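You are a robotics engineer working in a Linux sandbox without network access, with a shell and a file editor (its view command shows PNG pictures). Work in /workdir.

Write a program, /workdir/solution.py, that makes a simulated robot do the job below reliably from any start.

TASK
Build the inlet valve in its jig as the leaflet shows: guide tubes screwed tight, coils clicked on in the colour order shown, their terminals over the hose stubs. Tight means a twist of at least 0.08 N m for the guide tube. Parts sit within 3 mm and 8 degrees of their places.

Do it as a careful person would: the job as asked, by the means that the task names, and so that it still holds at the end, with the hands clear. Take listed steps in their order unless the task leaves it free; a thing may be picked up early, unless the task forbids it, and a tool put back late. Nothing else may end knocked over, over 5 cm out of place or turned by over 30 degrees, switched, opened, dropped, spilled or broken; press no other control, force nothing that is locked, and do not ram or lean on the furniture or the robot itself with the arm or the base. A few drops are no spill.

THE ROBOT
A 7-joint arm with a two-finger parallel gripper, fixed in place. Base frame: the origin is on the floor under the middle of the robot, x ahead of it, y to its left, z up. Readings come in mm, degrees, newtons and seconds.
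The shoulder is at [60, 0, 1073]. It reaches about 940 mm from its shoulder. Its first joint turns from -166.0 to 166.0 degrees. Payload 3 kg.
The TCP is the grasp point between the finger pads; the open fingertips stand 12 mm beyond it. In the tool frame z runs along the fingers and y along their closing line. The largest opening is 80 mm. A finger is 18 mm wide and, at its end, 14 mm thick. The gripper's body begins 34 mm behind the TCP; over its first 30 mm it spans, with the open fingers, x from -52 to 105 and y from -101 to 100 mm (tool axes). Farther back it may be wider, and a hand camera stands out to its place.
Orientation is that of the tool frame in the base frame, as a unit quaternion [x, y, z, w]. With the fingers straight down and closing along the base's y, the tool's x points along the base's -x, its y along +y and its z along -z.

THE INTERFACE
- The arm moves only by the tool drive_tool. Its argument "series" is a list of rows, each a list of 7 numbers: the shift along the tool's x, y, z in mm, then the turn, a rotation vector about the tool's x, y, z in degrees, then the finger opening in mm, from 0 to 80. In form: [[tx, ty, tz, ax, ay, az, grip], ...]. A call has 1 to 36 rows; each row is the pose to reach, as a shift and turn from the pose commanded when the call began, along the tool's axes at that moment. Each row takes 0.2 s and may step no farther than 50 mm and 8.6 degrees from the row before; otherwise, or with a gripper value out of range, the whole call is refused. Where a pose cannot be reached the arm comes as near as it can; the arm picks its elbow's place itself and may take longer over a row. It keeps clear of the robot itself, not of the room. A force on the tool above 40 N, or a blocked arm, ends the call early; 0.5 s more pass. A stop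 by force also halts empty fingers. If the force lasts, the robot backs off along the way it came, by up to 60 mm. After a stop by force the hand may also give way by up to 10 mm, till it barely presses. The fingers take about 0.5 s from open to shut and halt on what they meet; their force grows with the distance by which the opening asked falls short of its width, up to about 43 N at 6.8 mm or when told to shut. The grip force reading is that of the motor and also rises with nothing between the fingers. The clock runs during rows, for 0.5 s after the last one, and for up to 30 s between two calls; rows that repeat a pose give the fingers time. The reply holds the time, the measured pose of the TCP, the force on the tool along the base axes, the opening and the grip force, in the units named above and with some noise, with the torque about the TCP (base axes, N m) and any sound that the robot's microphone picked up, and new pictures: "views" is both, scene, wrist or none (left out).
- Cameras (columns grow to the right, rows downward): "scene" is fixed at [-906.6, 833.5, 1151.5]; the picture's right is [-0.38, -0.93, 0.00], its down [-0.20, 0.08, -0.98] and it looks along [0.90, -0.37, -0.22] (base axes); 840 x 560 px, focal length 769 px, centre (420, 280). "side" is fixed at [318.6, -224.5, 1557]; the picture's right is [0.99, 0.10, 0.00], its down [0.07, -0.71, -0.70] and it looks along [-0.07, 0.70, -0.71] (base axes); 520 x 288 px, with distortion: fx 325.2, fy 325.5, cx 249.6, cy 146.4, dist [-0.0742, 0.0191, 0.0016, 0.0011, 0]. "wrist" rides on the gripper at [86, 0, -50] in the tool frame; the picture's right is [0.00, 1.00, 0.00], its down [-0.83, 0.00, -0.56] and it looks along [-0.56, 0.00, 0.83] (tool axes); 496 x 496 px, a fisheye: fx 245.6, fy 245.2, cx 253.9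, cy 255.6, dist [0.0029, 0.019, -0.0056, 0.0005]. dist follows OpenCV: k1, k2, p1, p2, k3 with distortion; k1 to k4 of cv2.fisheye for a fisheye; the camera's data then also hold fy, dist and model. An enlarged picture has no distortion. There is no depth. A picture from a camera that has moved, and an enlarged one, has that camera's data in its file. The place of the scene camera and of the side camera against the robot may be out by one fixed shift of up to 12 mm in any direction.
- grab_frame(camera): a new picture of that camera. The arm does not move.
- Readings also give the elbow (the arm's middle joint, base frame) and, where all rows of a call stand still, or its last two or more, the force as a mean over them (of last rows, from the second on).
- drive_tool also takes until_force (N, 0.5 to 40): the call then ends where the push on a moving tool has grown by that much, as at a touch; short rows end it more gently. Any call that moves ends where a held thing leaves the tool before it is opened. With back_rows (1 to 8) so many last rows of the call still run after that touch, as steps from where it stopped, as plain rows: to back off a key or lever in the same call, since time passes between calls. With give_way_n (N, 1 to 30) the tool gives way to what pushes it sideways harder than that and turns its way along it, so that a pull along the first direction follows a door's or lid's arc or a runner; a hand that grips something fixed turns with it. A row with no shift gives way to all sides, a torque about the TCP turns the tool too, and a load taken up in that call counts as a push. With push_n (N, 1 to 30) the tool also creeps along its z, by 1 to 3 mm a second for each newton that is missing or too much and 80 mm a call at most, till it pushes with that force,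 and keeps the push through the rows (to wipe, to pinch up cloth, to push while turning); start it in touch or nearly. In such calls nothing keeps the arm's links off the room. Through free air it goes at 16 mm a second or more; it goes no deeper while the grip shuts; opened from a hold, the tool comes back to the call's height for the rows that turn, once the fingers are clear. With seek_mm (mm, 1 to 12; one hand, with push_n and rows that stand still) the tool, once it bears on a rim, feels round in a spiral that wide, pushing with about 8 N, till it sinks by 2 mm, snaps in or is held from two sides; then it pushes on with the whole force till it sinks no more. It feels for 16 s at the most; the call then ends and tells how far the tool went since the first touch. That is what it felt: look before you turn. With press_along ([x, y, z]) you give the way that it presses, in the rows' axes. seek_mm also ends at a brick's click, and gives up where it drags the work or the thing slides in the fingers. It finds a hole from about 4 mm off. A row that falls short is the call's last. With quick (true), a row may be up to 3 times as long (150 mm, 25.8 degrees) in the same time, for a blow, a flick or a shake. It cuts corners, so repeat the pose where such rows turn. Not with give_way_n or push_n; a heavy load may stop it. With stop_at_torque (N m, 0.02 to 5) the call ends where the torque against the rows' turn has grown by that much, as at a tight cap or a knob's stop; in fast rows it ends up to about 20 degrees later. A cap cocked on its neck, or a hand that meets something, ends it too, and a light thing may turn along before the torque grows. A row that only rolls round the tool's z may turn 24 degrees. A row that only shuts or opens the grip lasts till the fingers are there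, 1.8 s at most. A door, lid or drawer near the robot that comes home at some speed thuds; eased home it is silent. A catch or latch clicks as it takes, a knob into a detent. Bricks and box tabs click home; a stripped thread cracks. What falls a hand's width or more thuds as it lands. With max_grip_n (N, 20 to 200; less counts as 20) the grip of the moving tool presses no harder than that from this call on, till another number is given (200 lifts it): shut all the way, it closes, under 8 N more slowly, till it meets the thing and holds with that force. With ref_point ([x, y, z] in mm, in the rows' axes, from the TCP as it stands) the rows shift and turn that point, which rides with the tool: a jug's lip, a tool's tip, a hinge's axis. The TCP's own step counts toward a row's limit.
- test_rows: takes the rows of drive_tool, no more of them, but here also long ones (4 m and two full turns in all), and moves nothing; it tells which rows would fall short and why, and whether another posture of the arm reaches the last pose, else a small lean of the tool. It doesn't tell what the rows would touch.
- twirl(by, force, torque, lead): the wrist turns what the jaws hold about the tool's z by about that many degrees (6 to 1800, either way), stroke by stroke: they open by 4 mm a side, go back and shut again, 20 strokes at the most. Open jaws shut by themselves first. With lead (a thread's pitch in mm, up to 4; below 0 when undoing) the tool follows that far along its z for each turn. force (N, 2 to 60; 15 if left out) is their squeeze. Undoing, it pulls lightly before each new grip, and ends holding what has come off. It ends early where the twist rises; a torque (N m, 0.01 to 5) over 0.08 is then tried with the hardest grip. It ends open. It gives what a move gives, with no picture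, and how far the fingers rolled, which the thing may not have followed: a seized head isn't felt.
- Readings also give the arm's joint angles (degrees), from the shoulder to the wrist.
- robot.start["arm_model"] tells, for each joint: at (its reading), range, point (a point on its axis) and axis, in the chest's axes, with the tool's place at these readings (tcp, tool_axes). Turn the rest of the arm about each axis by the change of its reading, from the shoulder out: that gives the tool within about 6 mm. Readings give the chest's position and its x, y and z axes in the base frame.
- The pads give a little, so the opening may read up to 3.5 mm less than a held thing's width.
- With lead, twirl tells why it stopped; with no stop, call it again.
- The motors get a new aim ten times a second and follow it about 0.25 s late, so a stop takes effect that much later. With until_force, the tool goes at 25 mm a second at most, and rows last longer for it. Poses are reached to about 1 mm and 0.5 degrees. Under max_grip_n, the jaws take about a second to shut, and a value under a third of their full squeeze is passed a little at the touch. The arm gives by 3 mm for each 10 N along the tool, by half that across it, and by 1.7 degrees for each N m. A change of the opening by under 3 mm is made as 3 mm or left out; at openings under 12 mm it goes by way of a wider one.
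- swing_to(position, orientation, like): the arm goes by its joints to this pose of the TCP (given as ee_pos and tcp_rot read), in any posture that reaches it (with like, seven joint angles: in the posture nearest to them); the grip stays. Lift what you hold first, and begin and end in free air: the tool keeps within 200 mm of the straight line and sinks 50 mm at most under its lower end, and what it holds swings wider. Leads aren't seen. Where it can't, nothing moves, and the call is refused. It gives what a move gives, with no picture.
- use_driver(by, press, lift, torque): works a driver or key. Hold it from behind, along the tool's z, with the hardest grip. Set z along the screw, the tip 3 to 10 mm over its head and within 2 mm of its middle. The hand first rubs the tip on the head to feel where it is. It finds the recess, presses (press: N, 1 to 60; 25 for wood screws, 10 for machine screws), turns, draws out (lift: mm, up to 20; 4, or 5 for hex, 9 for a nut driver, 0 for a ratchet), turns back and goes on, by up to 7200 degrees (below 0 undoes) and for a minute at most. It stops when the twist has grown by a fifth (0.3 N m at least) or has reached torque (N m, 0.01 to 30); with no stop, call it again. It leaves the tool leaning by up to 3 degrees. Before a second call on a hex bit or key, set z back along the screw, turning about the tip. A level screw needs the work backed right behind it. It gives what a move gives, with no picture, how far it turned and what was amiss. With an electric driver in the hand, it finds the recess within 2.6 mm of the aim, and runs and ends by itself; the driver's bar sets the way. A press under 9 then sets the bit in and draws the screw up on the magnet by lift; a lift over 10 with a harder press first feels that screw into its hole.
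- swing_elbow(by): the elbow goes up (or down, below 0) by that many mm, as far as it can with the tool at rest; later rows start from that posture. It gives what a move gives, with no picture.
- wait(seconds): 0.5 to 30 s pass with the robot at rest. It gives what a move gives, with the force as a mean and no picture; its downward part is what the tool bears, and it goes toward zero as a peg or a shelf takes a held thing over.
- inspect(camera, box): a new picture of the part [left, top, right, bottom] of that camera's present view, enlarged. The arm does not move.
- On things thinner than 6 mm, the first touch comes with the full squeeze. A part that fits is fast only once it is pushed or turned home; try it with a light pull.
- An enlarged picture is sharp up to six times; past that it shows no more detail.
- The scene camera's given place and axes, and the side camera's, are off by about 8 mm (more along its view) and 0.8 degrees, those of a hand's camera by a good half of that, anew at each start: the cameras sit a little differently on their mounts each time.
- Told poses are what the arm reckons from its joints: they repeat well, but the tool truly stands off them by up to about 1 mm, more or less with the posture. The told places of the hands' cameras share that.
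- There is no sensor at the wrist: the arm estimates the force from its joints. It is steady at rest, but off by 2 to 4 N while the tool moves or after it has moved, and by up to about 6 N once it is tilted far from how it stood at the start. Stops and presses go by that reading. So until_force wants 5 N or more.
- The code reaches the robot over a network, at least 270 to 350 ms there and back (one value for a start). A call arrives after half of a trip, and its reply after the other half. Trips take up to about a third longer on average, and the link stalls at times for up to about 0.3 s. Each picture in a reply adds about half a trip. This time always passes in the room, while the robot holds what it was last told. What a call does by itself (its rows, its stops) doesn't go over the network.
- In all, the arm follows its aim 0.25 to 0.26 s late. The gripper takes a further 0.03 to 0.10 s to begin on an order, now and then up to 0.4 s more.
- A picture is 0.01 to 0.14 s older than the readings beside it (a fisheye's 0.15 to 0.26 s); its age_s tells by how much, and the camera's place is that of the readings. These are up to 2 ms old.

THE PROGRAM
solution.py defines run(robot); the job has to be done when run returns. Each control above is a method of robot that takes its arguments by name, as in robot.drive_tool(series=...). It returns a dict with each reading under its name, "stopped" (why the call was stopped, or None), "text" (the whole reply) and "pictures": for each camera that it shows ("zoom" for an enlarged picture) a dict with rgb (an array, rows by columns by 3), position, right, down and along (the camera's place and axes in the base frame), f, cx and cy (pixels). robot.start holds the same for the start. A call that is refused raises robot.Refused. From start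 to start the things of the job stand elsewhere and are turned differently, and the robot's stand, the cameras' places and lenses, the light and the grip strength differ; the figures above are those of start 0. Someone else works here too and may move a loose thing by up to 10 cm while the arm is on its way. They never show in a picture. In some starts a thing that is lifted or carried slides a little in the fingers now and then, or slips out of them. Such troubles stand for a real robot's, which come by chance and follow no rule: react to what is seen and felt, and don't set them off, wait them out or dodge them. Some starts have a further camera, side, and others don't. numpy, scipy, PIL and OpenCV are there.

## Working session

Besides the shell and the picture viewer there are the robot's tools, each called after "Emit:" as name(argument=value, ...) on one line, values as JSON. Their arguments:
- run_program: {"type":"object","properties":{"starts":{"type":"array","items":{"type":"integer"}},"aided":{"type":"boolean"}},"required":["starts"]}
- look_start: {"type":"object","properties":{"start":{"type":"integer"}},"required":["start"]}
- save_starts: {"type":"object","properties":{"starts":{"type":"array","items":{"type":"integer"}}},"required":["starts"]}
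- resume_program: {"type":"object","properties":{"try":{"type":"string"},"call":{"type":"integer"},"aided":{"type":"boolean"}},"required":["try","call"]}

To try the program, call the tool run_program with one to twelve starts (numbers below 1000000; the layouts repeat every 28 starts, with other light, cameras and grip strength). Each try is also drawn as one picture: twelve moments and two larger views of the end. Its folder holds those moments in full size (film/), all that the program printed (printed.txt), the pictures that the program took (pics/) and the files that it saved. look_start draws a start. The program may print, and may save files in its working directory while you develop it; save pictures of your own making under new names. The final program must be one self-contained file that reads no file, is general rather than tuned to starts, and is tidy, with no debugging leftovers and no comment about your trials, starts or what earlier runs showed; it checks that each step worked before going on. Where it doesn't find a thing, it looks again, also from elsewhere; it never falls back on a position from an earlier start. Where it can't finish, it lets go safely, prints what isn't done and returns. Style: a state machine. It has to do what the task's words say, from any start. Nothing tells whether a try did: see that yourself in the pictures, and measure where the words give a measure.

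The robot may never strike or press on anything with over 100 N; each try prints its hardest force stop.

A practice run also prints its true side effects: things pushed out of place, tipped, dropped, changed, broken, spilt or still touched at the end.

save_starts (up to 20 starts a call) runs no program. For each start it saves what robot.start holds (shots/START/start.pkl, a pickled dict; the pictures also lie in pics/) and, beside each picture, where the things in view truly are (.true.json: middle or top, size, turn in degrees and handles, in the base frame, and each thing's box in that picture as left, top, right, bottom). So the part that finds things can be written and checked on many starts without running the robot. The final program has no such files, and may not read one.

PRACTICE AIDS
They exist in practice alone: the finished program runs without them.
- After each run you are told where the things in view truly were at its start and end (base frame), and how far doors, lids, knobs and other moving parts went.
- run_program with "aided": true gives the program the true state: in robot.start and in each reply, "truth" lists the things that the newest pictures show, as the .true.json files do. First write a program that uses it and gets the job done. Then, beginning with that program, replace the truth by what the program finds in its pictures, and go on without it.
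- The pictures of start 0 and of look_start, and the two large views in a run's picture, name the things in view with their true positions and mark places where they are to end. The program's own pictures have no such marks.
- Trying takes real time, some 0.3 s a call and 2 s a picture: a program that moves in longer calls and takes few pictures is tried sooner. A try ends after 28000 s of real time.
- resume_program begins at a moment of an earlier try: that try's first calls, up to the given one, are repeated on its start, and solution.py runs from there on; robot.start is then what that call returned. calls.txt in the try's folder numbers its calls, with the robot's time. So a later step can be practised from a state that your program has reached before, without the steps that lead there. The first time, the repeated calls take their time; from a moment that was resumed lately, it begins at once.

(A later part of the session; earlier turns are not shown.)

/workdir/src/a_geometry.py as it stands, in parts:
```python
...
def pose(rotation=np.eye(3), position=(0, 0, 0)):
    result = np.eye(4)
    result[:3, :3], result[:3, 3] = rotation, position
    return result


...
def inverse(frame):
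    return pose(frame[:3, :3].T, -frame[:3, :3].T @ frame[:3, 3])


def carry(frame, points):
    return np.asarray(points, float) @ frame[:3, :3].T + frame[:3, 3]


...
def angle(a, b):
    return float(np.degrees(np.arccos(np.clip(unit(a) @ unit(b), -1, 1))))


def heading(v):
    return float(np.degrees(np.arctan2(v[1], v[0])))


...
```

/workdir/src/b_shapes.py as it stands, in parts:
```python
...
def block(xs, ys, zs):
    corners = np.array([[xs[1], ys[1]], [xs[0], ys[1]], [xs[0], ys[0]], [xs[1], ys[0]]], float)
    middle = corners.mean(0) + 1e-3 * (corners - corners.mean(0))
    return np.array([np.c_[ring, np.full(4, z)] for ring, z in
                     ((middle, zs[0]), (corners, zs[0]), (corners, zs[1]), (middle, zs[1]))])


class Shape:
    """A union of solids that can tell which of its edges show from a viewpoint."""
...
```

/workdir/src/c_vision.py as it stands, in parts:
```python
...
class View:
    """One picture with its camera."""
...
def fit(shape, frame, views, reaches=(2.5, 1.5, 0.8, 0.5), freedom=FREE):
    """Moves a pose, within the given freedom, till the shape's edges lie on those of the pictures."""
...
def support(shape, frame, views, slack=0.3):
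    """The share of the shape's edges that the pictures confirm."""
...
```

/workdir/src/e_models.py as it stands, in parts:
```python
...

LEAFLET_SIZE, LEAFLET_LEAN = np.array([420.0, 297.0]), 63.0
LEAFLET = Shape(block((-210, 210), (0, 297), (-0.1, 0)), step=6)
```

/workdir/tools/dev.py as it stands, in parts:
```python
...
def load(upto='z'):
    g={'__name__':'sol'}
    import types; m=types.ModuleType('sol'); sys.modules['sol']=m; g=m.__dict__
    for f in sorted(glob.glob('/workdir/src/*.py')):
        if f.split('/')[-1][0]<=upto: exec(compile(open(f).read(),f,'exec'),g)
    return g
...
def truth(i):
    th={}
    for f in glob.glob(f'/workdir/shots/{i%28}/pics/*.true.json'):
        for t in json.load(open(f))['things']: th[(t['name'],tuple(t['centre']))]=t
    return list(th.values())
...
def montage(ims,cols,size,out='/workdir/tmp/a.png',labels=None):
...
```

```bash
cd /workdir && cat src/f_scene.py src/g_room.py src/h_hand.py exp/e4.py tools/dev.py
```

```text
# ---------------------------------------------------------------------------------------------------------------------
# Finding the board
# ---------------------------------------------------------------------------------------------------------------------


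def woodness(rgb):
    """From -1 for the table's colour to 1 for the board's, whatever the light."""
    red, green, blue = np.moveaxis(np.asarray(rgb, np.float32), -1, 0)
    return np.clip(((red - blue) / (red + green + blue + 20) - 0.03) / 0.04, -1, 1)


def search_board(views, shoulder):
    """The pose at which a wood-coloured rectangle with a dark border best explains the pictures, and its score."""
    cell, cells = 10.0, 200
    spots = (grid(np.arange(cells), np.arange(cells)).reshape(cells, cells, 2) - cells / 2) * cell
    kernels = []
    for yaw in range(0, 180, 5):
        beyond = (np.abs(spots @ turn(Z * yaw)[:2, :2]) - BOARD_HALF).max(-1)
        inner, border = beyond < 0, (beyond > 0) & (beyond < 45)
        kernels.append(np.fft.rfft2(np.fft.ifftshift(inner / inner.sum() - border / border.sum())))
    best = (-np.inf, None)
    woods = [cv2.GaussianBlur(woodness(view.rgb), (0, 0), 1.5) * (view.rgb.max(2) > 3) for view in views]
    for z in shoulder[2] - np.arange(160, 500, 20):
        points = np.dstack([spots + shoulder[:2], np.full((cells, cells), z)])
        evidence = 0
        for view, wood in zip(views, woods):
            pixels = view.project(points)
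            evidence = evidence + sample(wood, pixels) * view.inside(pixels)
        spectrum = np.fft.rfft2(evidence / len(views))
        for k, kernel in enumerate(kernels):
            score = np.fft.irfft2(spectrum * kernel)
            at = np.unravel_index(score.argmax(), score.shape)
            if score[at] > best[0]:
                best = (score[at], pose(turn(Z * 5 * k), points[at]))
    score, board = best
    if board[:3, 1] @ (board[:3, 3] - shoulder) < 0:
        board = board @ spin(180)
    return board, score


def settle_board(board, view):
    """The board's pose, kept level, from a picture that shows most of it."""
    yaws = np.array([turn(Z * yaw) @ board[:3, :3] for yaw in np.arange(-6, 6.1, 1.5)])
    best = (-1.0, board)
    for rise in range(-48, 49, 8):
        middles = np.tile(board[:3, 3] + Z * rise, (len(yaws), 1))
        offsets = grid(np.arange(-60, 61, 4), np.arange(-60, 61, 4), [0])
        scores = scan(BOARD, yaws, middles, offsets, [view], 4.0)
        if scores.max() > best[0]:
            best = (scores.max(), best_poses(BOARD, yaws, middles, offsets, scores, 1)[0])
    return fit(BOARD, best[1], [view], (8, 5, 3), LEVEL)


def locate_body(guess, views, doubt):
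    """The valve body's level pose within doubt mm of a guess, and its support."""
    yaws = np.array([turn(Z * yaw) @ guess[:3, :3] for yaw in (-1.5, 0, 1.5)])
    sight = unit(carry(guess, BODY.middle) - views[0].eye)
    middles = np.array([carry(guess, BODY.middle) + sight * depth for depth in np.linspace(-doubt, doubt, 5)])
    yaws, middles = np.repeat(yaws, len(middles), 0), np.tile(middles, (len(yaws), 1))
    steps = np.arange(-doubt, doubt + 0.1, 1.2)
    offsets = grid(steps, steps, [0]) @ views[0].frame[:3, :3].T
    scores = scan(BODY, yaws, middles, offsets, views, 0.8)
    fits = [fit(BODY, frame, views, (2, 1.2, 0.8), LEVEL) for frame in
            best_poses(BODY, yaws, middles, offsets, scores, 2)]
    return max(((frame, support(BODY, frame, views)) for frame in fits), key=lambda found: found[1])


def leaflet_pose(board, x, y, yaw):
    """The leaflet's frame: its origin in the middle of its lower edge, x along that edge, y up the page."""
    return board @ shift(x, y, -BOARD_THICKNESS) @ spin(yaw) @ pose(turn(X * LEAFLET_LEAN))


def search_leaflet(board, views):
    """The place behind the board at which a pale page with darker surroundings best explains the pictures."""
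    page = grid(np.linspace(-198, 198, 12), np.linspace(12, 285, 8), [0])
    page = page[(np.abs(page[:, 0]) > 190) | (np.abs(page[:, 1] - 148) > 130)]
    around = page + np.c_[np.sign(page[:, 0]) * (np.abs(page[:, 0]) > 190),
                          np.sign(page[:, 1] - 148) * (np.abs(page[:, 1] - 148) > 130), page[:, 2]] * 24
    places = grid(np.arange(-220, 221, 8), np.arange(130, 300, 6))
    best = (-np.inf, None)
    pales = [np.log(cv2.GaussianBlur(view.rgb.min(2).astype(np.float32), (0, 0), 1.5) + 25) for view in views]
    for yaw in range(-24, 25, 3):
        slides = np.c_[places, np.zeros(len(places))] @ board[:3, :3].T
        inner, outer = (carry(leaflet_pose(board, 0, 0, yaw), points) + slides[:, None] for points in (page, around))
        score = 0
        for view, pale in zip(views, pales):
            a, b = view.project(inner), view.project(outer)
            step = np.clip(sample(pale, a) - sample(pale, b), -0.5, 0.5)
            score = score + (step * view.inside(a) * view.inside(b)).mean(1)
        if score.max() > best[0]:
            best = (score.max(), leaflet_pose(board, *places[score.argmax()], yaw))
    return best[1]


# ---------------------------------------------------------------------------------------------------------------------
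# Clearances
# ---------------------------------------------------------------------------------------------------------------------


@dataclass
class Solid:
    """A box, or a cylinder along its z, for clearance checks."""
    frame: np.ndarray
    half: tuple
    round: bool = False

    def placed(self, frame):
        return Solid(frame @ self.frame, self.half, self.round)

    def distance(self, points):
        local = (points - self.frame[:3, 3]) @ self.frame[:3, :3]
        if self.round:
            beyond = np.stack([np.hypot(local[..., 0], local[..., 1]) - self.half[0],
                               np.abs(local[..., 2]) - self.half[2]], -1)
        else:
            beyond = np.abs(local) - self.half
        return np.linalg.norm(np.maximum(beyond, 0), axis=-1) + np.minimum(beyond.max(-1), 0)


def box(xs, ys, zs):
    ends = np.array([xs, ys, zs], float)
    return Solid(shift(*ends.mean(1)), tuple(np.abs(np.diff(ends)[:, 0]) / 2))


def drum(radius, low, high, x=0.0):
    return Solid(shift(x, 0, (low + high) / 2), (radius, radius, (high - low) / 2), True)


def skin(xs, ys, zs, step):
    """Points on the faces of a box."""
    points = grid(*(np.linspace(a, b, int(np.ceil(abs(b - a) / step)) + 1) for a, b in (xs, ys, zs)))
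    return points[((points == points.min(0)) | (points == points.max(0))).any(1)]


def with_radius(points, radius=0.0):
    return np.c_[points, np.full(len(points), radius)]


FINGER_TIP, PAD_TOP, PAD_HALF = 12.0, -5.0, 9.0
PAD_POINTS = skin((-PAD_HALF, PAD_HALF), (0, 14), (PAD_TOP, FINGER_TIP), 4.7)
SHANK_POINTS = np.concatenate([skin((-10, 10), (low, high), (z, z), 5) for z, low, high in
                               ((-9, 6, 17), (-14, 8, 21), (-20, 11, 25), (-27, 11, 25))])
CAMERA_POINTS = carry(pose(turn(Y * -34.2), (92, 0, -69)), skin((-13.5, 13.5), (-13.5, 13.5), (-13, 13), 9))
HAND_POINTS = np.concatenate([
    with_radius(skin((-19, 19), (-101, 101), (-34, -34), 10)),
    with_radius(grid([0], np.linspace(-82, 82, 11), [-53]), 20),
    with_radius(grid([0], np.linspace(-72, 72, 7), [-80, -110]), 31),
    with_radius(skin((-52, -30), (-25, 25), (-50, -90), 12)),
    with_radius(CAMERA_POINTS),
    with_radius(np.array([[45.0, 0, -92], [65, 0, -83]]), 9),
    with_radius(grid([0], [0], [-115, -140, -165]), 47),
])


def finger_points(opening):
    one = np.concatenate([PAD_POINTS, SHANK_POINTS]) + Y * opening / 2
    return with_radius(np.concatenate([one, one * [1, -1, 1]]))


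def hand_points(opening):
    return np.concatenate([finger_points(opening), HAND_POINTS])


def clearance(solids, points, radii):
    """The least distance from each set of spheres to the solids."""
    least = np.full(len(points), 60.0)
    middles = points.mean(1)
    extents = (np.linalg.norm(points - middles[:, None], axis=2) + radii).max(1)
    for solid in solids:
        near = solid.distance(middles) - extents < least
        if near.any():
            least[near] = np.minimum(least[near], (solid.distance(points[near]) - radii).min(1))
    return least


def tool_clearance(solids, tools, spheres):
    tools = np.asarray(tools).reshape(-1, 4, 4)
    return clearance(solids, spheres[:, :3] @ tools[:, :3, :3].transpose(0, 2, 1) + tools[:, None, :3, 3],
                     spheres[:, 3])


def arm_clearance(kinematics, solids, postures):
    """How far the wrist and the forearm stay from the solids, and the wrist and the hand from the robot's column."""
    points, axes, tools = kinematics.forward(postures)
    elbow, wrist, last = points[:, 3], points[:, 5], tools[:, :3, 3] - 207 * tools[:, :3, 2]
    spheres = [(last, 56), (last - 35 * tools[:, :3, 2], 52), (wrist, 60), (elbow, 85)]
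    spheres += [(wrist + side * 65 * axes[:, 5] - back * axes[:, 4], 56) for side in (-1, 1) for back in (0, 80)]
    spheres += [(wrist + share * (elbow - wrist), 72) for share in (0.4, 0.7)]
    centres, radii = np.stack([centre for centre, _ in spheres], 1), np.array([radius for _, radius in spheres])
    column = [drum(95, -360, 90).placed(shift(*kinematics.shoulder))]
    return np.min([clearance(solids, centres, radii), clearance(column, centres[:, :3], radii[:3]),
                   tool_clearance(column, tools, HAND_POINTS[::6])], axis=0)


# ---------------------------------------------------------------------------------------------------------------------
# The robot
# ---------------------------------------------------------------------------------------------------------------------

CAMERA_LEAN = 34.19
MOUNT = pose(turn(Y * -CAMERA_LEAN) @ turn(Z * 90), (86.0, 0.0, -50.2))
OPEN = 80.0


class Trouble(Exception):
    """A step did not work."""


def finger_blockers(opening):
    """The hand as the hand camera sees it."""
    fingers = [block((-9.5, 9.5), sorted((side * (opening / 2 + a), side * (opening / 2 + b))), zs)
               for side in (-1, 1) for a, b, zs in ((-0.5, 15, (-6, 12.5)), (7, 21, (-16, -6)), (9, 26, (-34, -16)))]
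    return Shape(*fingers, block((-21, 21), (-102, 102), (-90, -33)), step=100)


class Hand:
    """The robot's controls, with all poses in the frame of the hand camera's pictures."""

    def __init__(self, robot):
        self.robot = robot
        self.kinematics = Kinematics(robot.start)
        self.lens = View(robot.start["pictures"]["wrist"])
        self.correction = np.eye(4)
        self.biases = [np.zeros(3)]
        self.grip = OPEN
        self.read(robot.start)

    @property
    def bias(self):
        """The steady difference between the tool's place in the pictures and in the readings."""
        return np.mean(self.biases[1:][-20:] or self.biases, 0)

    @property
    def camera(self):
        return MOUNT @ self.correction

    def read(self, reply):
        self.reply = reply
        self.reading = np.array(reply["ee_pos"], float)
        self.tool = pose(Rotation.from_quat(reply["tcp_rot"]).as_matrix(), self.reading + self.bias)
        self.posture = np.array(reply["joint angles"], float)
        self.opening = reply["opening"]
        self.force = np.array(reply["ft_force"], float)
        self.stopped = reply["stopped"]
        return reply

    def look(self, point, radius):
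        """An enlarged hand-camera picture that spans the given radius around a point."""
        lens = self.lens
        lens.frame = self.tool @ self.camera
        half = lens.focal[0] * np.arctan2(radius, np.linalg.norm(point - lens.eye))
        half = np.clip(half, lens.size.max() / 12, lens.size.min() / 2)
        middle = np.clip(lens.project(point), half, lens.size - half)
        reply = self.robot.inspect(camera="wrist", box=[*(middle - half).tolist(), *(middle + half).tolist()])
        view = View(reply["pictures"]["zoom"], self.correction)
        told = view.told @ inverse(MOUNT)
        self.tool = pose(Rotation.from_matrix(told[:3, :3]).as_matrix(), told[:3, 3])
        if self.reading is not None:
            self.biases.append(self.tool[:3, 3] - self.reading)
            self.reading = None
        view.blockers = [(finger_blockers(self.opening), self.tool)]
        return view

    def aimed(self, point, distance, yaw, pitch):
        """The tool pose whose camera looks at a point, toward the yaw's heading and pitched up from straight down."""
        rotation = turn(Z * yaw) @ turn(Y * (CAMERA_LEAN - pitch)) @ DOWN
        return pose(rotation, point - rotation @ (self.camera[:3, 3] + distance * self.camera[:3, 2]))

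    def swing(self, tool, posture):
        """Goes by the joints; tells whether the robot took the order."""
        try:
            self.read(self.robot.swing_to(position=(tool[:3, 3] - self.bias).tolist(), like=posture.tolist(),
                                          orientation=Rotation.from_matrix(tool[:3, :3]).as_quat().tolist()))
        except self.robot.Refused:
            return False
        return True

    def glide(self, tool, step=30.0, rest=0, **options):
        """Goes in a straight line, in rows of at most step mm, and then rests for some rows."""
        change = inverse(self.tool) @ tool
        row = np.r_[change[:3, 3], rotvec(change[:3, :3])]
        count = int(np.clip(np.ceil(max(np.linalg.norm(row[:3]) / step, np.linalg.norm(row[3:]) / 6)), 1, 36 - rest))
        rows = [[*(row * min(k, count) / count).tolist(), float(self.grip)] for k in range(1, count + rest + 1)]
        return self.read(self.robot.drive_tool(series=rows, **options))

    def set_grip(self, opening, rows=1, **options):
        self.grip = float(np.clip(opening, 0, OPEN))
        return self.read(self.robot.drive_tool(series=[[0.0] * 6 + [self.grip]] * rows, **options))


import pickle,time
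np.set_printoptions(precision=2,suppress=True,linewidth=170)
def run(robot):
    h=Hand(robot); K=h.kinematics; log=[]
    def go(T):
        qs,c=K.solutions([T]); c=c[0]+np.abs(qs[0]-h.posture).max(1)/200
        ok=np.isfinite(c.min()) and h.swing(T,qs[0][c.argmin()])
        if not ok: print('NO WAY',T[:3,3])
        return ok
    def look(P,r,tag):
        v=h.look(P,r); log.append(dict(tag=tag,T=h.tool,rgb=cv2.imencode('.png',v.rgb)[1],told=v.told,f=v.focal[0],c=v.centre,opening=h.opening)); return v
    pics=[View(p) for p in robot.start['pictures'].values()]
    B,sc=search_board(pics,K.shoulder); out=heading(B[:3,1])
    go(h.aimed(B[:3,3],400,out,12)); v=look(B[:3,3],520,'board')
    B=settle_board(B,v); print('board',B[:3,3],heading(B[:3,0]),support(BOARD,B,[v],1.5)); out=heading(B[:3,1])
    v=look(carry(B,BODY.middle),125,'cal'); B,s=locate_body(B,[v],12); print('body',B[:3,3],s)
    views=[v]; fr=[B]
    go(h.aimed(carry(B,[0,260,130]),430,out,52)); v=look(carry(B,[0,250,110]),420,'leaf')
    L=search_leaflet(B,[v,pics[0]]); L=fit(LEAFLET,L,[v],(14,10,6,4,2)); print('leaf',(inverse(B)@L)[:3,3],rotvec((inverse(B)@L)[:3,:3]),support(LEAFLET,L,[v],1.5))
    look(carry(L,[157,70,0]),70,'panel')
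    for yaw,pitch,d in ((0,55,270),(0,34,220),(0,2,230),(75,30,230),(160,28,230)):
        if go(h.aimed(carry(B,BODY.middle),d,out+yaw,pitch)):
            v=look(carry(B,BODY.middle),115,'cal'); f,s=locate_body(B,[v],12); print('body',f[:3,3],s); views.append(v); fr.append(f)
    A=np.concatenate([np.c_[np.eye(3),-v.told[:3,:3]] for v in views]); x=np.linalg.lstsq(A,np.concatenate([f[:3,3] for f in fr]),rcond=None)[0]
    h.correction=shift(*x[3:]); B=pose(fr[2][:3,:3],x[:3])
    for v in views: v.frame=v.told@h.correction
    B,h.correction=calibrate(BODY,B,views,h.correction,(3,2,1.2,.8,.5))
    print('cal',x[3:],h.correction[:3,3],rotvec(h.correction[:3,:3]),'B',B[:3,3]-h.bias,heading(B[:3,0]),'bias',h.bias,np.array([support(BODY,B,[v]) for v in views]))
    for u in (230,0,-230):
        for back in (0,60,120,180):
            T=h.aimed(carry(B,[u,40,0]),340,out,14); T=moved(T,-back*unit((T[:3,3]-K.shoulder)*[1,1,0]))
            if go(T): break
        for x in (-330,-110,110,330):
            if abs(x-u)<345:
                for y in (-100,100): look(carry(B,[x,y,0]),125,f'survey{u}')
    pickle.dump(dict(log=log,B=B,L=L,correction=h.correction,bias=h.bias),open('log.pkl','wb'))
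import sys,glob,pickle,json,time
def load(upto='z'):
    g={'__name__':'sol'}
    import types; m=types.ModuleType('sol'); sys.modules['sol']=m; g=m.__dict__
    for f in sorted(glob.glob('/workdir/src/*.py')):
        if f.split('/')[-1][0]<=upto: exec(compile(open(f).read(),f,'exec'),g)
    return g
import numpy as np
np.set_printoptions(precision=2,suppress=True,linewidth=170)
def truth(i):
    th={}
    for f in glob.glob(f'/workdir/shots/{i%28}/pics/*.true.json'):
        for t in json.load(open(f))['things']: th[(t['name'],tuple(t['centre']))]=t
    return list(th.values())
def start(i): return pickle.load(open(f'/workdir/shots/{i}/start.pkl','rb'))
def montage(ims,cols,size,out='/workdir/tmp/a.png',labels=None):
    from PIL import Image, ImageDraw
    h=int(size*max(im.shape[0]/im.shape[1] for im in ims))
    rows=(len(ims)+cols-1)//cols; M=Image.new('RGB',(cols*size,rows*h))
    for j,a in enumerate(ims):
        im=Image.fromarray(a); s=size/im.size[0]; im=im.resize((size,int(im.size[1]*s)),Image.LANCZOS)
        if labels: ImageDraw.Draw(im).text((3,3),str(labels[j]),fill='yellow')
        M.paste(im,((j%cols)*size,(j//cols)*h))
    M.save(out)
def overlay(view,items,up=2,gam=0.7):
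    import cv2; g=sys.modules['sol']
    im=cv2.resize((255*(view.rgb/255.)**gam).astype(np.uint8),None,fx=up,fy=up,interpolation=cv2.INTER_CUBIC)
    for k,(shape,frame) in enumerate(items):
        p,t,w=g.visible_edges(shape,frame,view)
        for u in view.project(g.carry(frame,p)): cv2.circle(im,tuple(int(v) for v in np.round((u*up-0.5)*16)),int(16*max(1,up*.7)),[(255,0,255),(0,255,255),(255,255,0)][k%3],-1,cv2.LINE_AA,4)
    return im
```

View /workdir/start0/pics/000_scene.png

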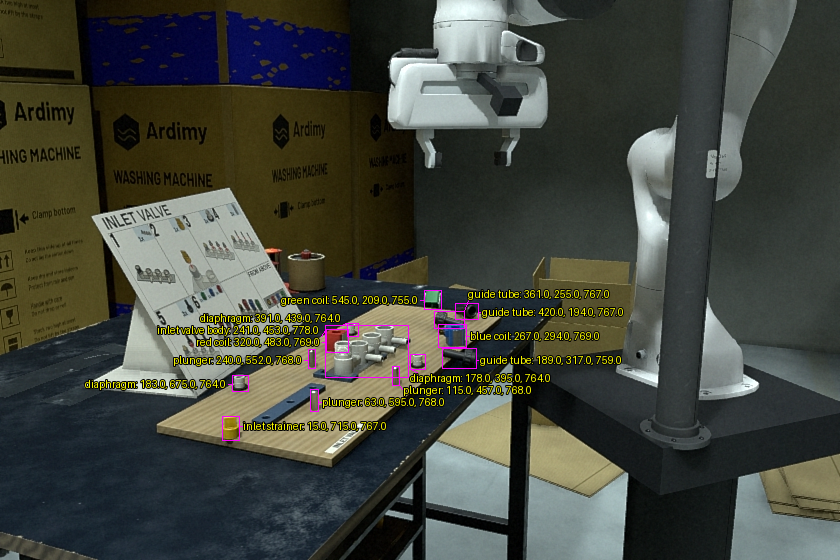

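```bash
cd /workdir && cat tools/logmont.py tools/stats.py; ls runs/007_start28 runs/007_start28/*/ | head -80; cat runs/007_start28/printed.txt; python3 -c "
import sys; sys.path.insert(0,'tools')
from dev import *
for t in truth(0): print(t)
"
```

```text
import sys,pickle,numpy as np
from PIL import Image, ImageDraw
log=pickle.load(open(sys.argv[1],'rb')); tags=sys.argv[2].split(','); cols=int(sys.argv[3]); size=int(sys.argv[4]); gam=float(sys.argv[5]) if len(sys.argv)>5 else 1
L=[(i,e) for i,e in enumerate(log) if e['tag'] in tags]
rows=(len(L)+cols-1)//cols
M=Image.new('RGB',(cols*size,rows*size))
for j,(i,e) in enumerate(L):
    im=Image.fromarray((255*(e['pic']['rgb']/255.)**gam).astype(np.uint8)); s=size/max(im.size); im=im.resize((int(im.size[0]*s),int(im.size[1]*s)),Image.LANCZOS)
    ImageDraw.Draw(im).text((3,3),f"{i} {e['tag']}",fill='yellow')
    M.paste(im,((j%cols)*size,(j//cols)*size))
M.save('tmp/a.png')
import pickle,json,numpy as np,collections
rows=collections.defaultdict(list)
for i in range(28):
    s=pickle.load(open(f'shots/{i}/start.pkl','rb'))
    th={}
    for c in s['pictures']:
        for t in json.load(open(f'shots/{i}/pics/000_{c}.true.json'))['things']:
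            th[(t['name'],tuple(t['centre']))]=t
    body=[t for t in th.values() if t['name']=='inlet valve body']
    board=[t for t in th.values() if t['name']=='inlet valve board']
    print(i,[ (t['name'],t['centre'],t['yaw']) for t in th.values() if 'valve' in t['name']])
    ref=None
    if body:
        b=body[0]; a=np.radians(b['yaw']); R=np.array([[np.cos(a),np.sin(a)],[-np.sin(a),np.cos(a)]]); ref=np.array(b['centre'][:2])-R.T@np.array([0,-9])
    elif board:
        b=board[0]; a=np.radians(b['yaw']); R=np.array([[np.cos(a),np.sin(a)],[-np.sin(a),np.cos(a)]]); ref=np.array(b['centre'][:2])
    for t in th.values():
        n=t['name']
        if 'coil' in n: n='coil'
        if 'valve' in n: continue
        loc=(R@(np.array(t['centre'][:2])-ref)).round() if ref is not None else None
        rows[n].append((t['tilt'],t['centre'][2],i,loc,round(np.hypot(t['centre'][0]-60,t['centre'][1]))))
for n,r in rows.items():
    print(n,len(r))
    c=collections.defaultdict(list)
    for x in r: c[(x[0],x[1])].append(x)
    for k in sorted(c): print('   ',k,len(c[k]),[(x[2],None if x[3] is None else tuple(int(v) for v in x[3])) for x in c[k]][:5])
    L=np.array([x[3] for x in r if x[3] is not None]); print('  range',L.min(0),L.max(0),'reach',min(x[4] for x in r),max(x[4] for x in r))
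runs/007_start28:
calls.txt
film
film.png
log.pkl
pics
printed.txt
solution.py

runs/007_start28/film/:
00_0s.png
01_6s.png
02_6s.png
03_12s.png
04_18s.png
05_18s.png
06_27s.png
07_27s.png
08_32s.png
09_37s.png
10_37s.png
11_40s.png

runs/007_start28/pics/:
000_scene.json
000_scene.png
000_side.json
000_side.png
000_wrist.json
000_wrist.png
002_zoom.json
002_zoom.png
003_zoom.json
003_zoom.png
006_zoom.json
006_zoom.png
007_zoom.json
007_zoom.png
009_zoom.json
009_zoom.png
012_zoom.json
012_zoom.png
014_zoom.json
014_zoom.png
017_zoom.json
017_zoom.png
019_zoom.json
019_zoom.png
022_zoom.json
022_zoom.png
023_zoom.json
023_zoom.png
024_zoom.json
024_zoom.png
025_zoom.json
025_zoom.png
026_zoom.json
026_zoom.png
027_zoom.json
027_zoom.png
029_zoom.json
029_zoom.png
030_zoom.json
030_zoom.png
032_zoom.json
032_zoom.png
033_zoom.json
033_zoom.png
034_zoom.json
034_zoom.png
035_zoom.json
035_zoom.png
036_zoom.json
036_zoom.png
037_zoom.json
037_zoom.png
040_zoom.json
040_zoom.png
041_zoom.json
041_zoom.png
board [261.46 457.69 767.04] -45.082105057438916 0.7855494224687107
body [257.14 462.35 758.8 ] 0.6833965287655035
leaf [-14.26 183.17   5.36] [58.25  3.86  8.21] 0.8715844760262041
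body [253.2  458.33 762.4 ] 0.6174825981255867
body [255.03 460.4  760.78] 0.5552858617111024
body [257.01 462.32 757.84] 0.6599476376254376
body [249.58 468.18 760.34] 0.6270989715100942
body [239.6  461.13 755.67] 0.3808709623374558
cal [ 4.94 -8.39  2.26] [ 5.15 -6.54  2.92] [0.32 0.05 0.34] B [248.07 460.12 753.57] -45.31888249968045 bias [-0.35  0.45  0.68] [0.68 0.62 0.57 0.67 0.66 0.62]
{'name': 'diaphragm', 'centre': [391.0, 439.0, 764.0], 'size': [24.0, 24.0, 19.0], 'yaw': 43.0, 'tilt': 0, 'foot_top_z': [754.0, 773.0], 'box': [347, 323, 358, 336]}
{'name': 'plunger', 'centre': [63.0, 595.0, 768.0], 'size': [10.0, 10.0, 28.0], 'yaw': -82.0, 'tilt': 0, 'foot_top_z': [754.0, 782.0], 'box': [310, 389, 318, 411]}
{'name': 'diaphragm', 'centre': [178.0, 395.0, 764.0], 'size': [24.0, 24.0, 19.0], 'yaw': -111.0, 'tilt': 0, 'foot_top_z': [754.0, 773.0], 'box': [410, 354, 425, 369]}
{'name': 'plunger', 'centre': [240.0, 552.0, 768.0], 'size': [10.0, 10.0, 28.0], 'yaw': -30.0, 'tilt': 0, 'foot_top_z': [754.0, 782.0], 'box': [308, 349, 315, 368]}
{'name': 'diaphragm', 'centre': [183.0, 675.0, 764.0], 'size': [24.0, 24.0, 19.0], 'yaw': 22.0, 'tilt': 0, 'foot_top_z': [754.0, 773.0], 'box': [232, 375, 248, 391]}
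{'name': 'plunger', 'centre': [115.0, 457.0, 768.0], 'size': [10.0, 10.0, 28.0], 'yaw': -166.0, 'tilt': 0, 'foot_top_z': [754.0, 782.0], 'box': [392, 366, 399, 385]}
{'name': 'inlet strainer', 'centre': [15.0, 715.0, 767.0], 'size': [20.0, 20.0, 27.0], 'yaw': -97.0, 'tilt': 0, 'foot_top_z': [754.0, 781.0], 'box': [222, 416, 239, 440]}
{'name': 'guide tube', 'centre': [420.0, 194.0, 767.0], 'size': [31.0, 31.0, 54.0], 'yaw': 8.0, 'tilt': 102, 'foot_top_z': [746.0, 788.0], 'box': [455, 303, 478, 319]}
{'name': 'red coil', 'centre': [320.0, 483.0, 769.0], 'size': [33.0, 45.0, 31.0], 'yaw': 46.0, 'tilt': 0, 'foot_top_z': [754.0, 785.0], 'box': [326, 329, 348, 352]}
{'name': 'guide tube', 'centre': [189.0, 317.0, 759.0], 'size': [31.0, 31.0, 54.0], 'yaw': -124.0, 'tilt': 79, 'foot_top_z': [738.0, 780.0], 'box': [442, 348, 476, 368]}
{'name': 'blue coil', 'centre': [267.0, 294.0, 769.0], 'size': [33.0, 45.0, 31.0], 'yaw': 170.0, 'tilt': 0, 'foot_top_z': [754.0, 785.0], 'box': [438, 324, 466, 347]}
{'name': 'guide tube', 'centre': [361.0, 255.0, 767.0], 'size': [31.0, 31.0, 54.0], 'yaw': -124.0, 'tilt': 102, 'foot_top_z': [746.0, 788.0], 'box': [434, 311, 464, 328]}
{'name': 'green coil', 'centre': [545.0, 209.0, 755.0], 'size': [33.0, 45.0, 31.0], 'yaw': 59.0, 'tilt': 52, 'foot_top_z': [728.0, 783.0], 'box': [424, 290, 441, 309]}
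{'name': 'inlet valve body', 'centre': [241.0, 453.0, 778.0], 'size': [210.0, 68.0, 48.0], 'yaw': -45.0, 'tilt': 0, 'foot_top_z': [754.0, 802.0], 'box': [325, 325, 408, 377]}
```

```bash
cd /workdir && cat runs/007_start28/calls.txt | head -50; python3 - <<'E'
import sys; sys.path.insert(0,'tools')
from dev import *; globals().update(load())
d=pickle.load(open('runs/007_start28/log.pkl','rb'))
ims=[cv2.imdecode(e['rgb'],1) for e in d['log']]
montage([(255*(i/255.)**.8).astype(np.uint8) for i in ims],7,280,labels=[e['tag'] for e in d['log']])
print(len(ims),ims[0].shape)
E
```

```text
1 2.8 s swing_to
2 3.1 s inspect
3 3.6 s inspect
4 5.9 s swing_to
5 6.2 s inspect
6 6.9 s inspect
7 9.0 s swing_to
8 9.3 s inspect
9 11.6 s swing_to
10 11.9 s inspect
11 14.4 s swing_to
12 14.7 s inspect
13 17.6 s swing_to
14 17.9 s inspect
15 21.2 s swing_to
16 21.5 s inspect
17 26.7 s swing_to
18 27.0 s inspect
19 27.4 s inspect
20 27.9 s inspect
21 28.3 s inspect
22 28.7 s inspect
23 29.2 s inspect
24 31.1 s swing_to
25 31.4 s inspect
26 31.9 s inspect
27 32.3 s inspect
28 32.7 s inspect
29 33.2 s inspect
30 33.6 s inspect
31 34.1 s inspect
32 34.5 s inspect
33 37.2 s swing_to
34 37.5 s inspect
35 38.0 s inspect
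36 38.4 s inspect
37 38.8 s inspect
38 39.3 s inspect
39 39.7 s inspect
29 (496, 496, 3)
```

View /workdir/tmp/a.png

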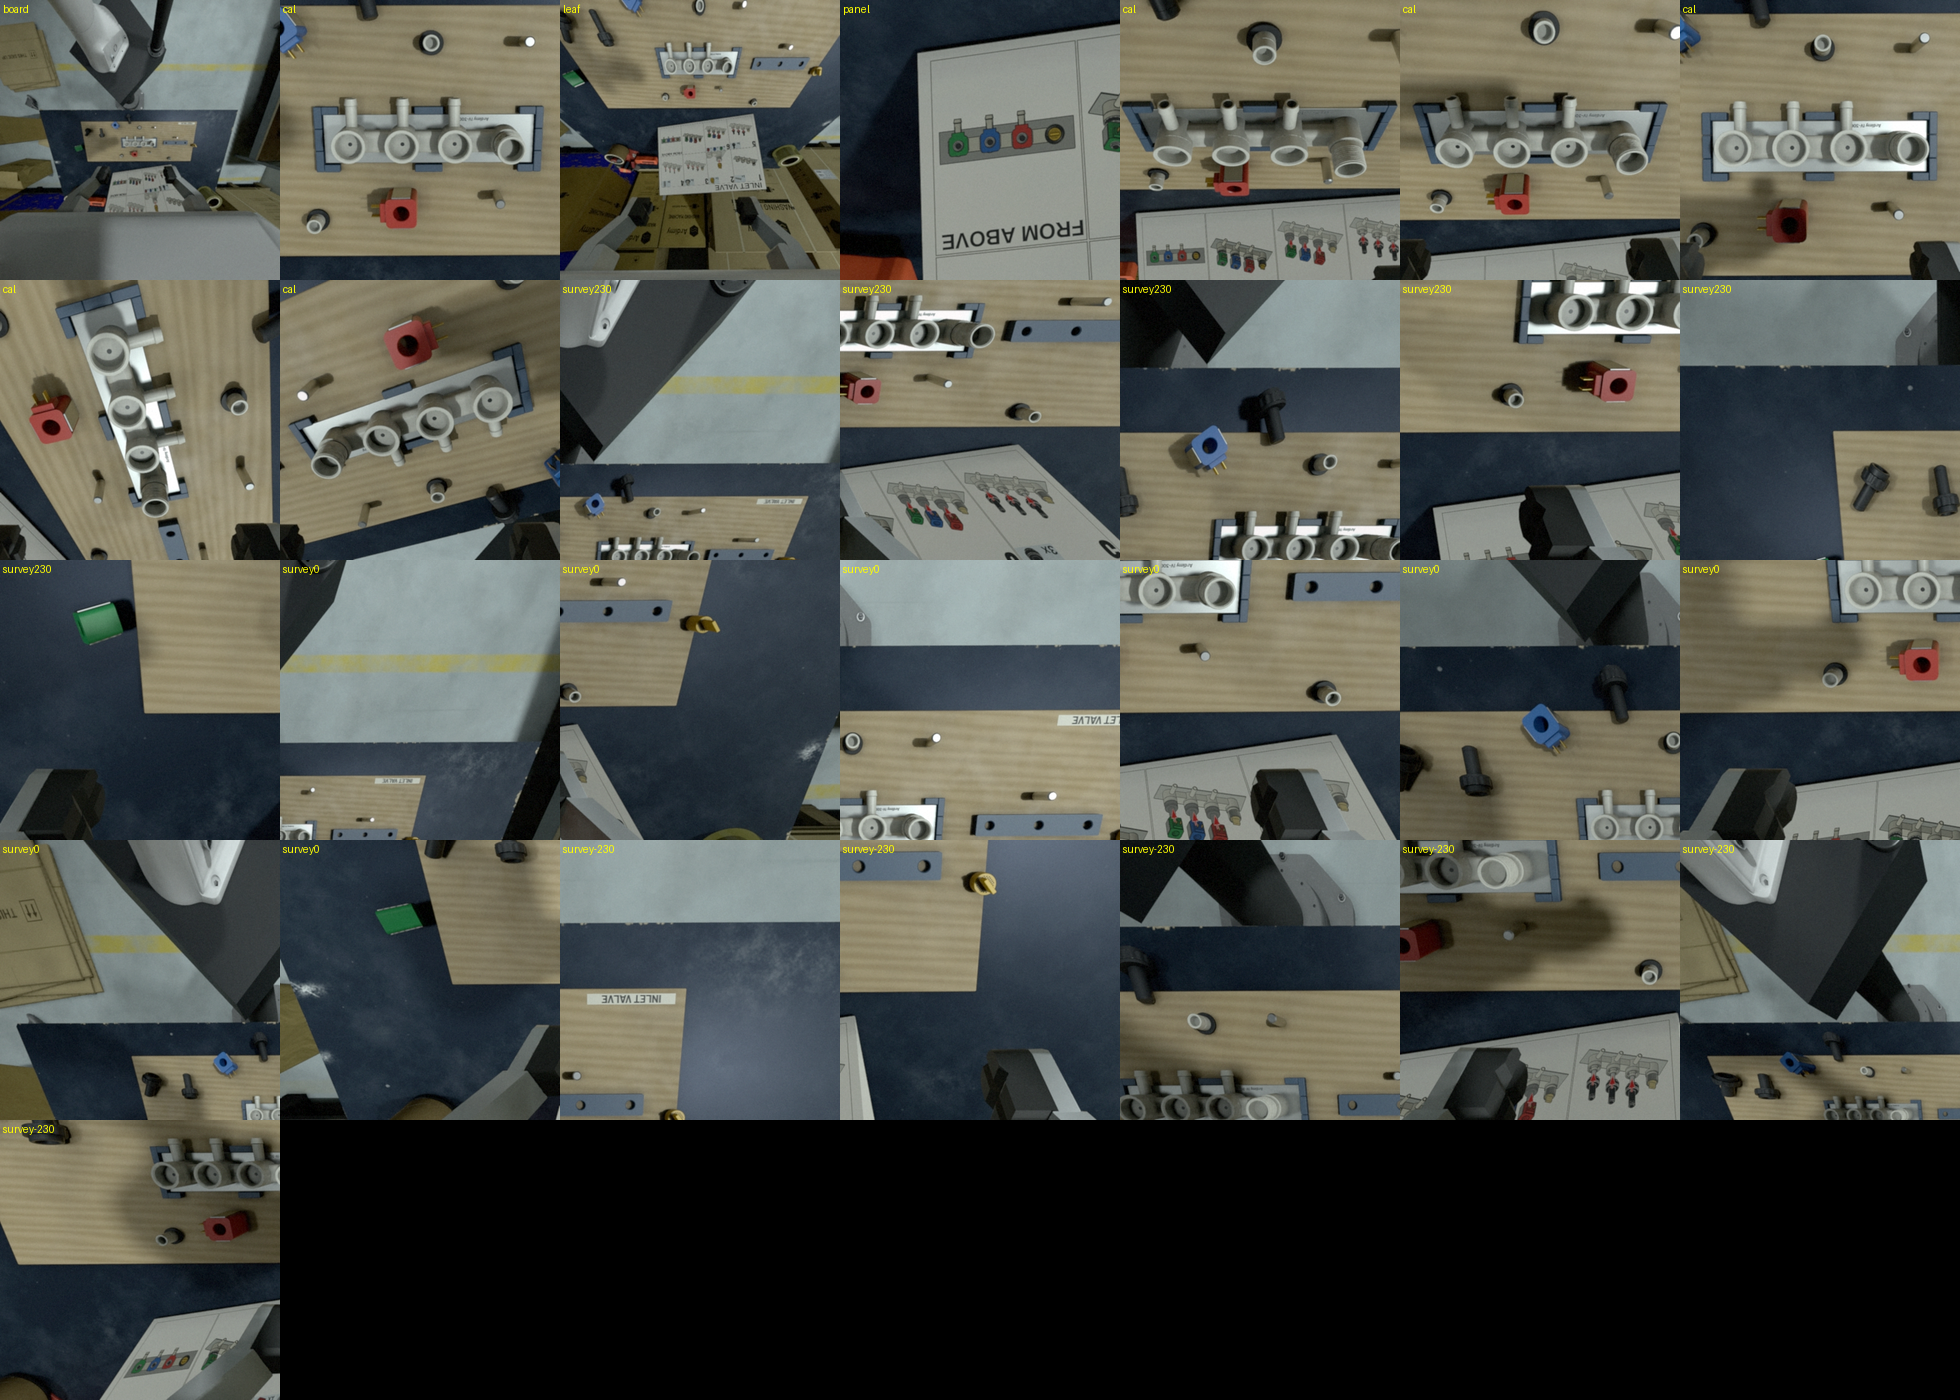

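```bash
cd /workdir && sed -i 's/np.array(\[420.0, 297.0\]), 63.0/np.array([420.0, 297.0]), 58.5/' src/e_models.py && python3 - <<'E'
import sys; sys.path.insert(0,'tools')
from dev import *; globals().update(load())
for s in (28,29,31):
    d=pickle.load(open(f'runs/007_start{s}/log.pkl','rb'))
    L=inverse(d['B'])@d['L']
    print(L[:3,3],carry(L,[0,297,0]),angle(L[:3,1],Z), heading(L[:3,0]))
    e=[e for e in d['log'] if e['tag']=='leaf'][0]
    v=View(dict(rgb=cv2.imdecode(e['rgb'],1),right=e['told'][:3,0],down=e['told'][:3,1],along=e['told'][:3,2],position=e['told'][:3,3],f=e['f'],cx=e['c'][0],cy=e['c'][1]),d['correction'])
    best=[]
    for sc in (0.8,.85,.9,.95,1,1.05,1.1):
        sh=Shape(block((-210*sc,210*sc),(0,297*sc),(-.1,0)),step=6)
        F=pose(d['L'][:3,:3],v.eye+(d['L'][:3,3]-v.eye)*sc)
        F=fit(sh,F,[v],(10,6,4,2)); L=inverse(d['B'])@F
        print(sc,L[:3,3],carry(L,[0,297*sc,0]),round(angle(L[:3,1],Z),1),round(support(sh,F,[v],1.5),2))
E
grep -h -A12 leaflet shots/0/pics/*.true.json | head -40; python3 -c "
import json,glob,collections
c=collections.Counter()
for f in glob.glob('/workdir/shots/*/pics/*.true.json'):
    j=json.load(open(f))
    for t in j['things']: c[(t['name'],tuple(t['size']))]+=1
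print(j.keys()); print(c)"
```

```text
[-10.19 191.02   9.9 ] [-37.43 344.62 262.64] 31.685039863832955 9.076271248266465
0.8 [-13.39 134.91  79.92] [-33.56 259.31 281.35] 32.0 0.88
0.85 [-14.18 147.92  60.42] [-35.62 280.06 274.45] 32.0 0.88
0.9 [-14.96 160.93  40.91] [-37.7  300.85 267.52] 32.0 0.87
0.95 [-15.77 173.92  21.41] [-39.78 321.63 260.61] 32.0 0.87
1 [-16.56 186.95   1.89] [-41.83 342.39 253.7 ] 32.0 0.87
1.05 [-17.36 199.93 -17.6 ] [-43.9  363.18 246.78] 32.0 0.87
1.1 [-17.78 214.68 -38.58] [-45.36 383.21 239.93] 31.5 0.88
[-138.48  158.85   -2.88] [-126.9   310.54  252.2 ] 30.812079649158044 -5.0514126468195695
0.8 [-107.55  111.6    77.68] [-100.1   232.92  281.84] 30.8 0.91
0.85 [-114.16  123.53   57.82] [-106.26  252.44  274.74] 30.8 0.91
0.9 [-120.78  135.47   37.97] [-112.39  271.96  267.64] 30.8 0.91
0.95 [-127.39  147.4    18.12] [-118.54  291.48  260.55] 30.8 0.91
1 [-134.01  159.34   -1.74] [-124.7   311.    253.45] 30.8 0.91
1.05 [-140.62  171.28  -21.61] [-130.85  330.51  246.35] 30.8 0.91
1.1 [-147.23  183.21  -41.47] [-136.99  350.03  239.25] 30.8 0.91
[-110.76  161.38    4.77] [-105.89  316.2   258.18] 31.43587303524897 -2.389911542650338
0.8 [-82.63 119.23  78.97] [-80.44 241.7  282.56] 31.0 0.94
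0.85 [-87.61 131.38  59.41] [-85.11 261.87 275.5 ] 31.1 0.94
0.9 [-92.56 143.63  39.69] [-89.81 281.91 268.42] 31.2 0.94
0.95 [-97.48 155.92  19.9 ] [-94.61 301.86 261.36] 31.2 0.94
1 [-102.51  167.68    0.78] [-99.05 322.59 254.16] 31.4 0.93
1.05 [-107.66  180.42  -19.85] [-104.35  339.72  248.22] 30.7 0.88
1.1 [-112.36  192.26  -38.76] [-108.62  362.51  240.05] 31.4 0.93
dict_keys(['time_s', 'things'])
Counter({('diaphragm', (24.0, 24.0, 19.0)): 252, ('plunger', (10.0, 10.0, 28.0)): 252, ('guide tube', (31.0, 31.0, 54.0)): 252, ('inlet strainer', (20.0, 20.0, 27.0)): 84, ('red coil', (33.0, 45.0, 31.0)): 84, ('blue coil', (33.0, 45.0, 31.0)): 84, ('green coil', (33.0, 45.0, 31.0)): 84, ('inlet valve body', (210.0, 68.0, 48.0)): 66, ('inlet valve board', (700.0, 260.0, 22.0)): 57, ('inlet valve leaflet', (420.0, 193.0, 265.0)): 21})
```

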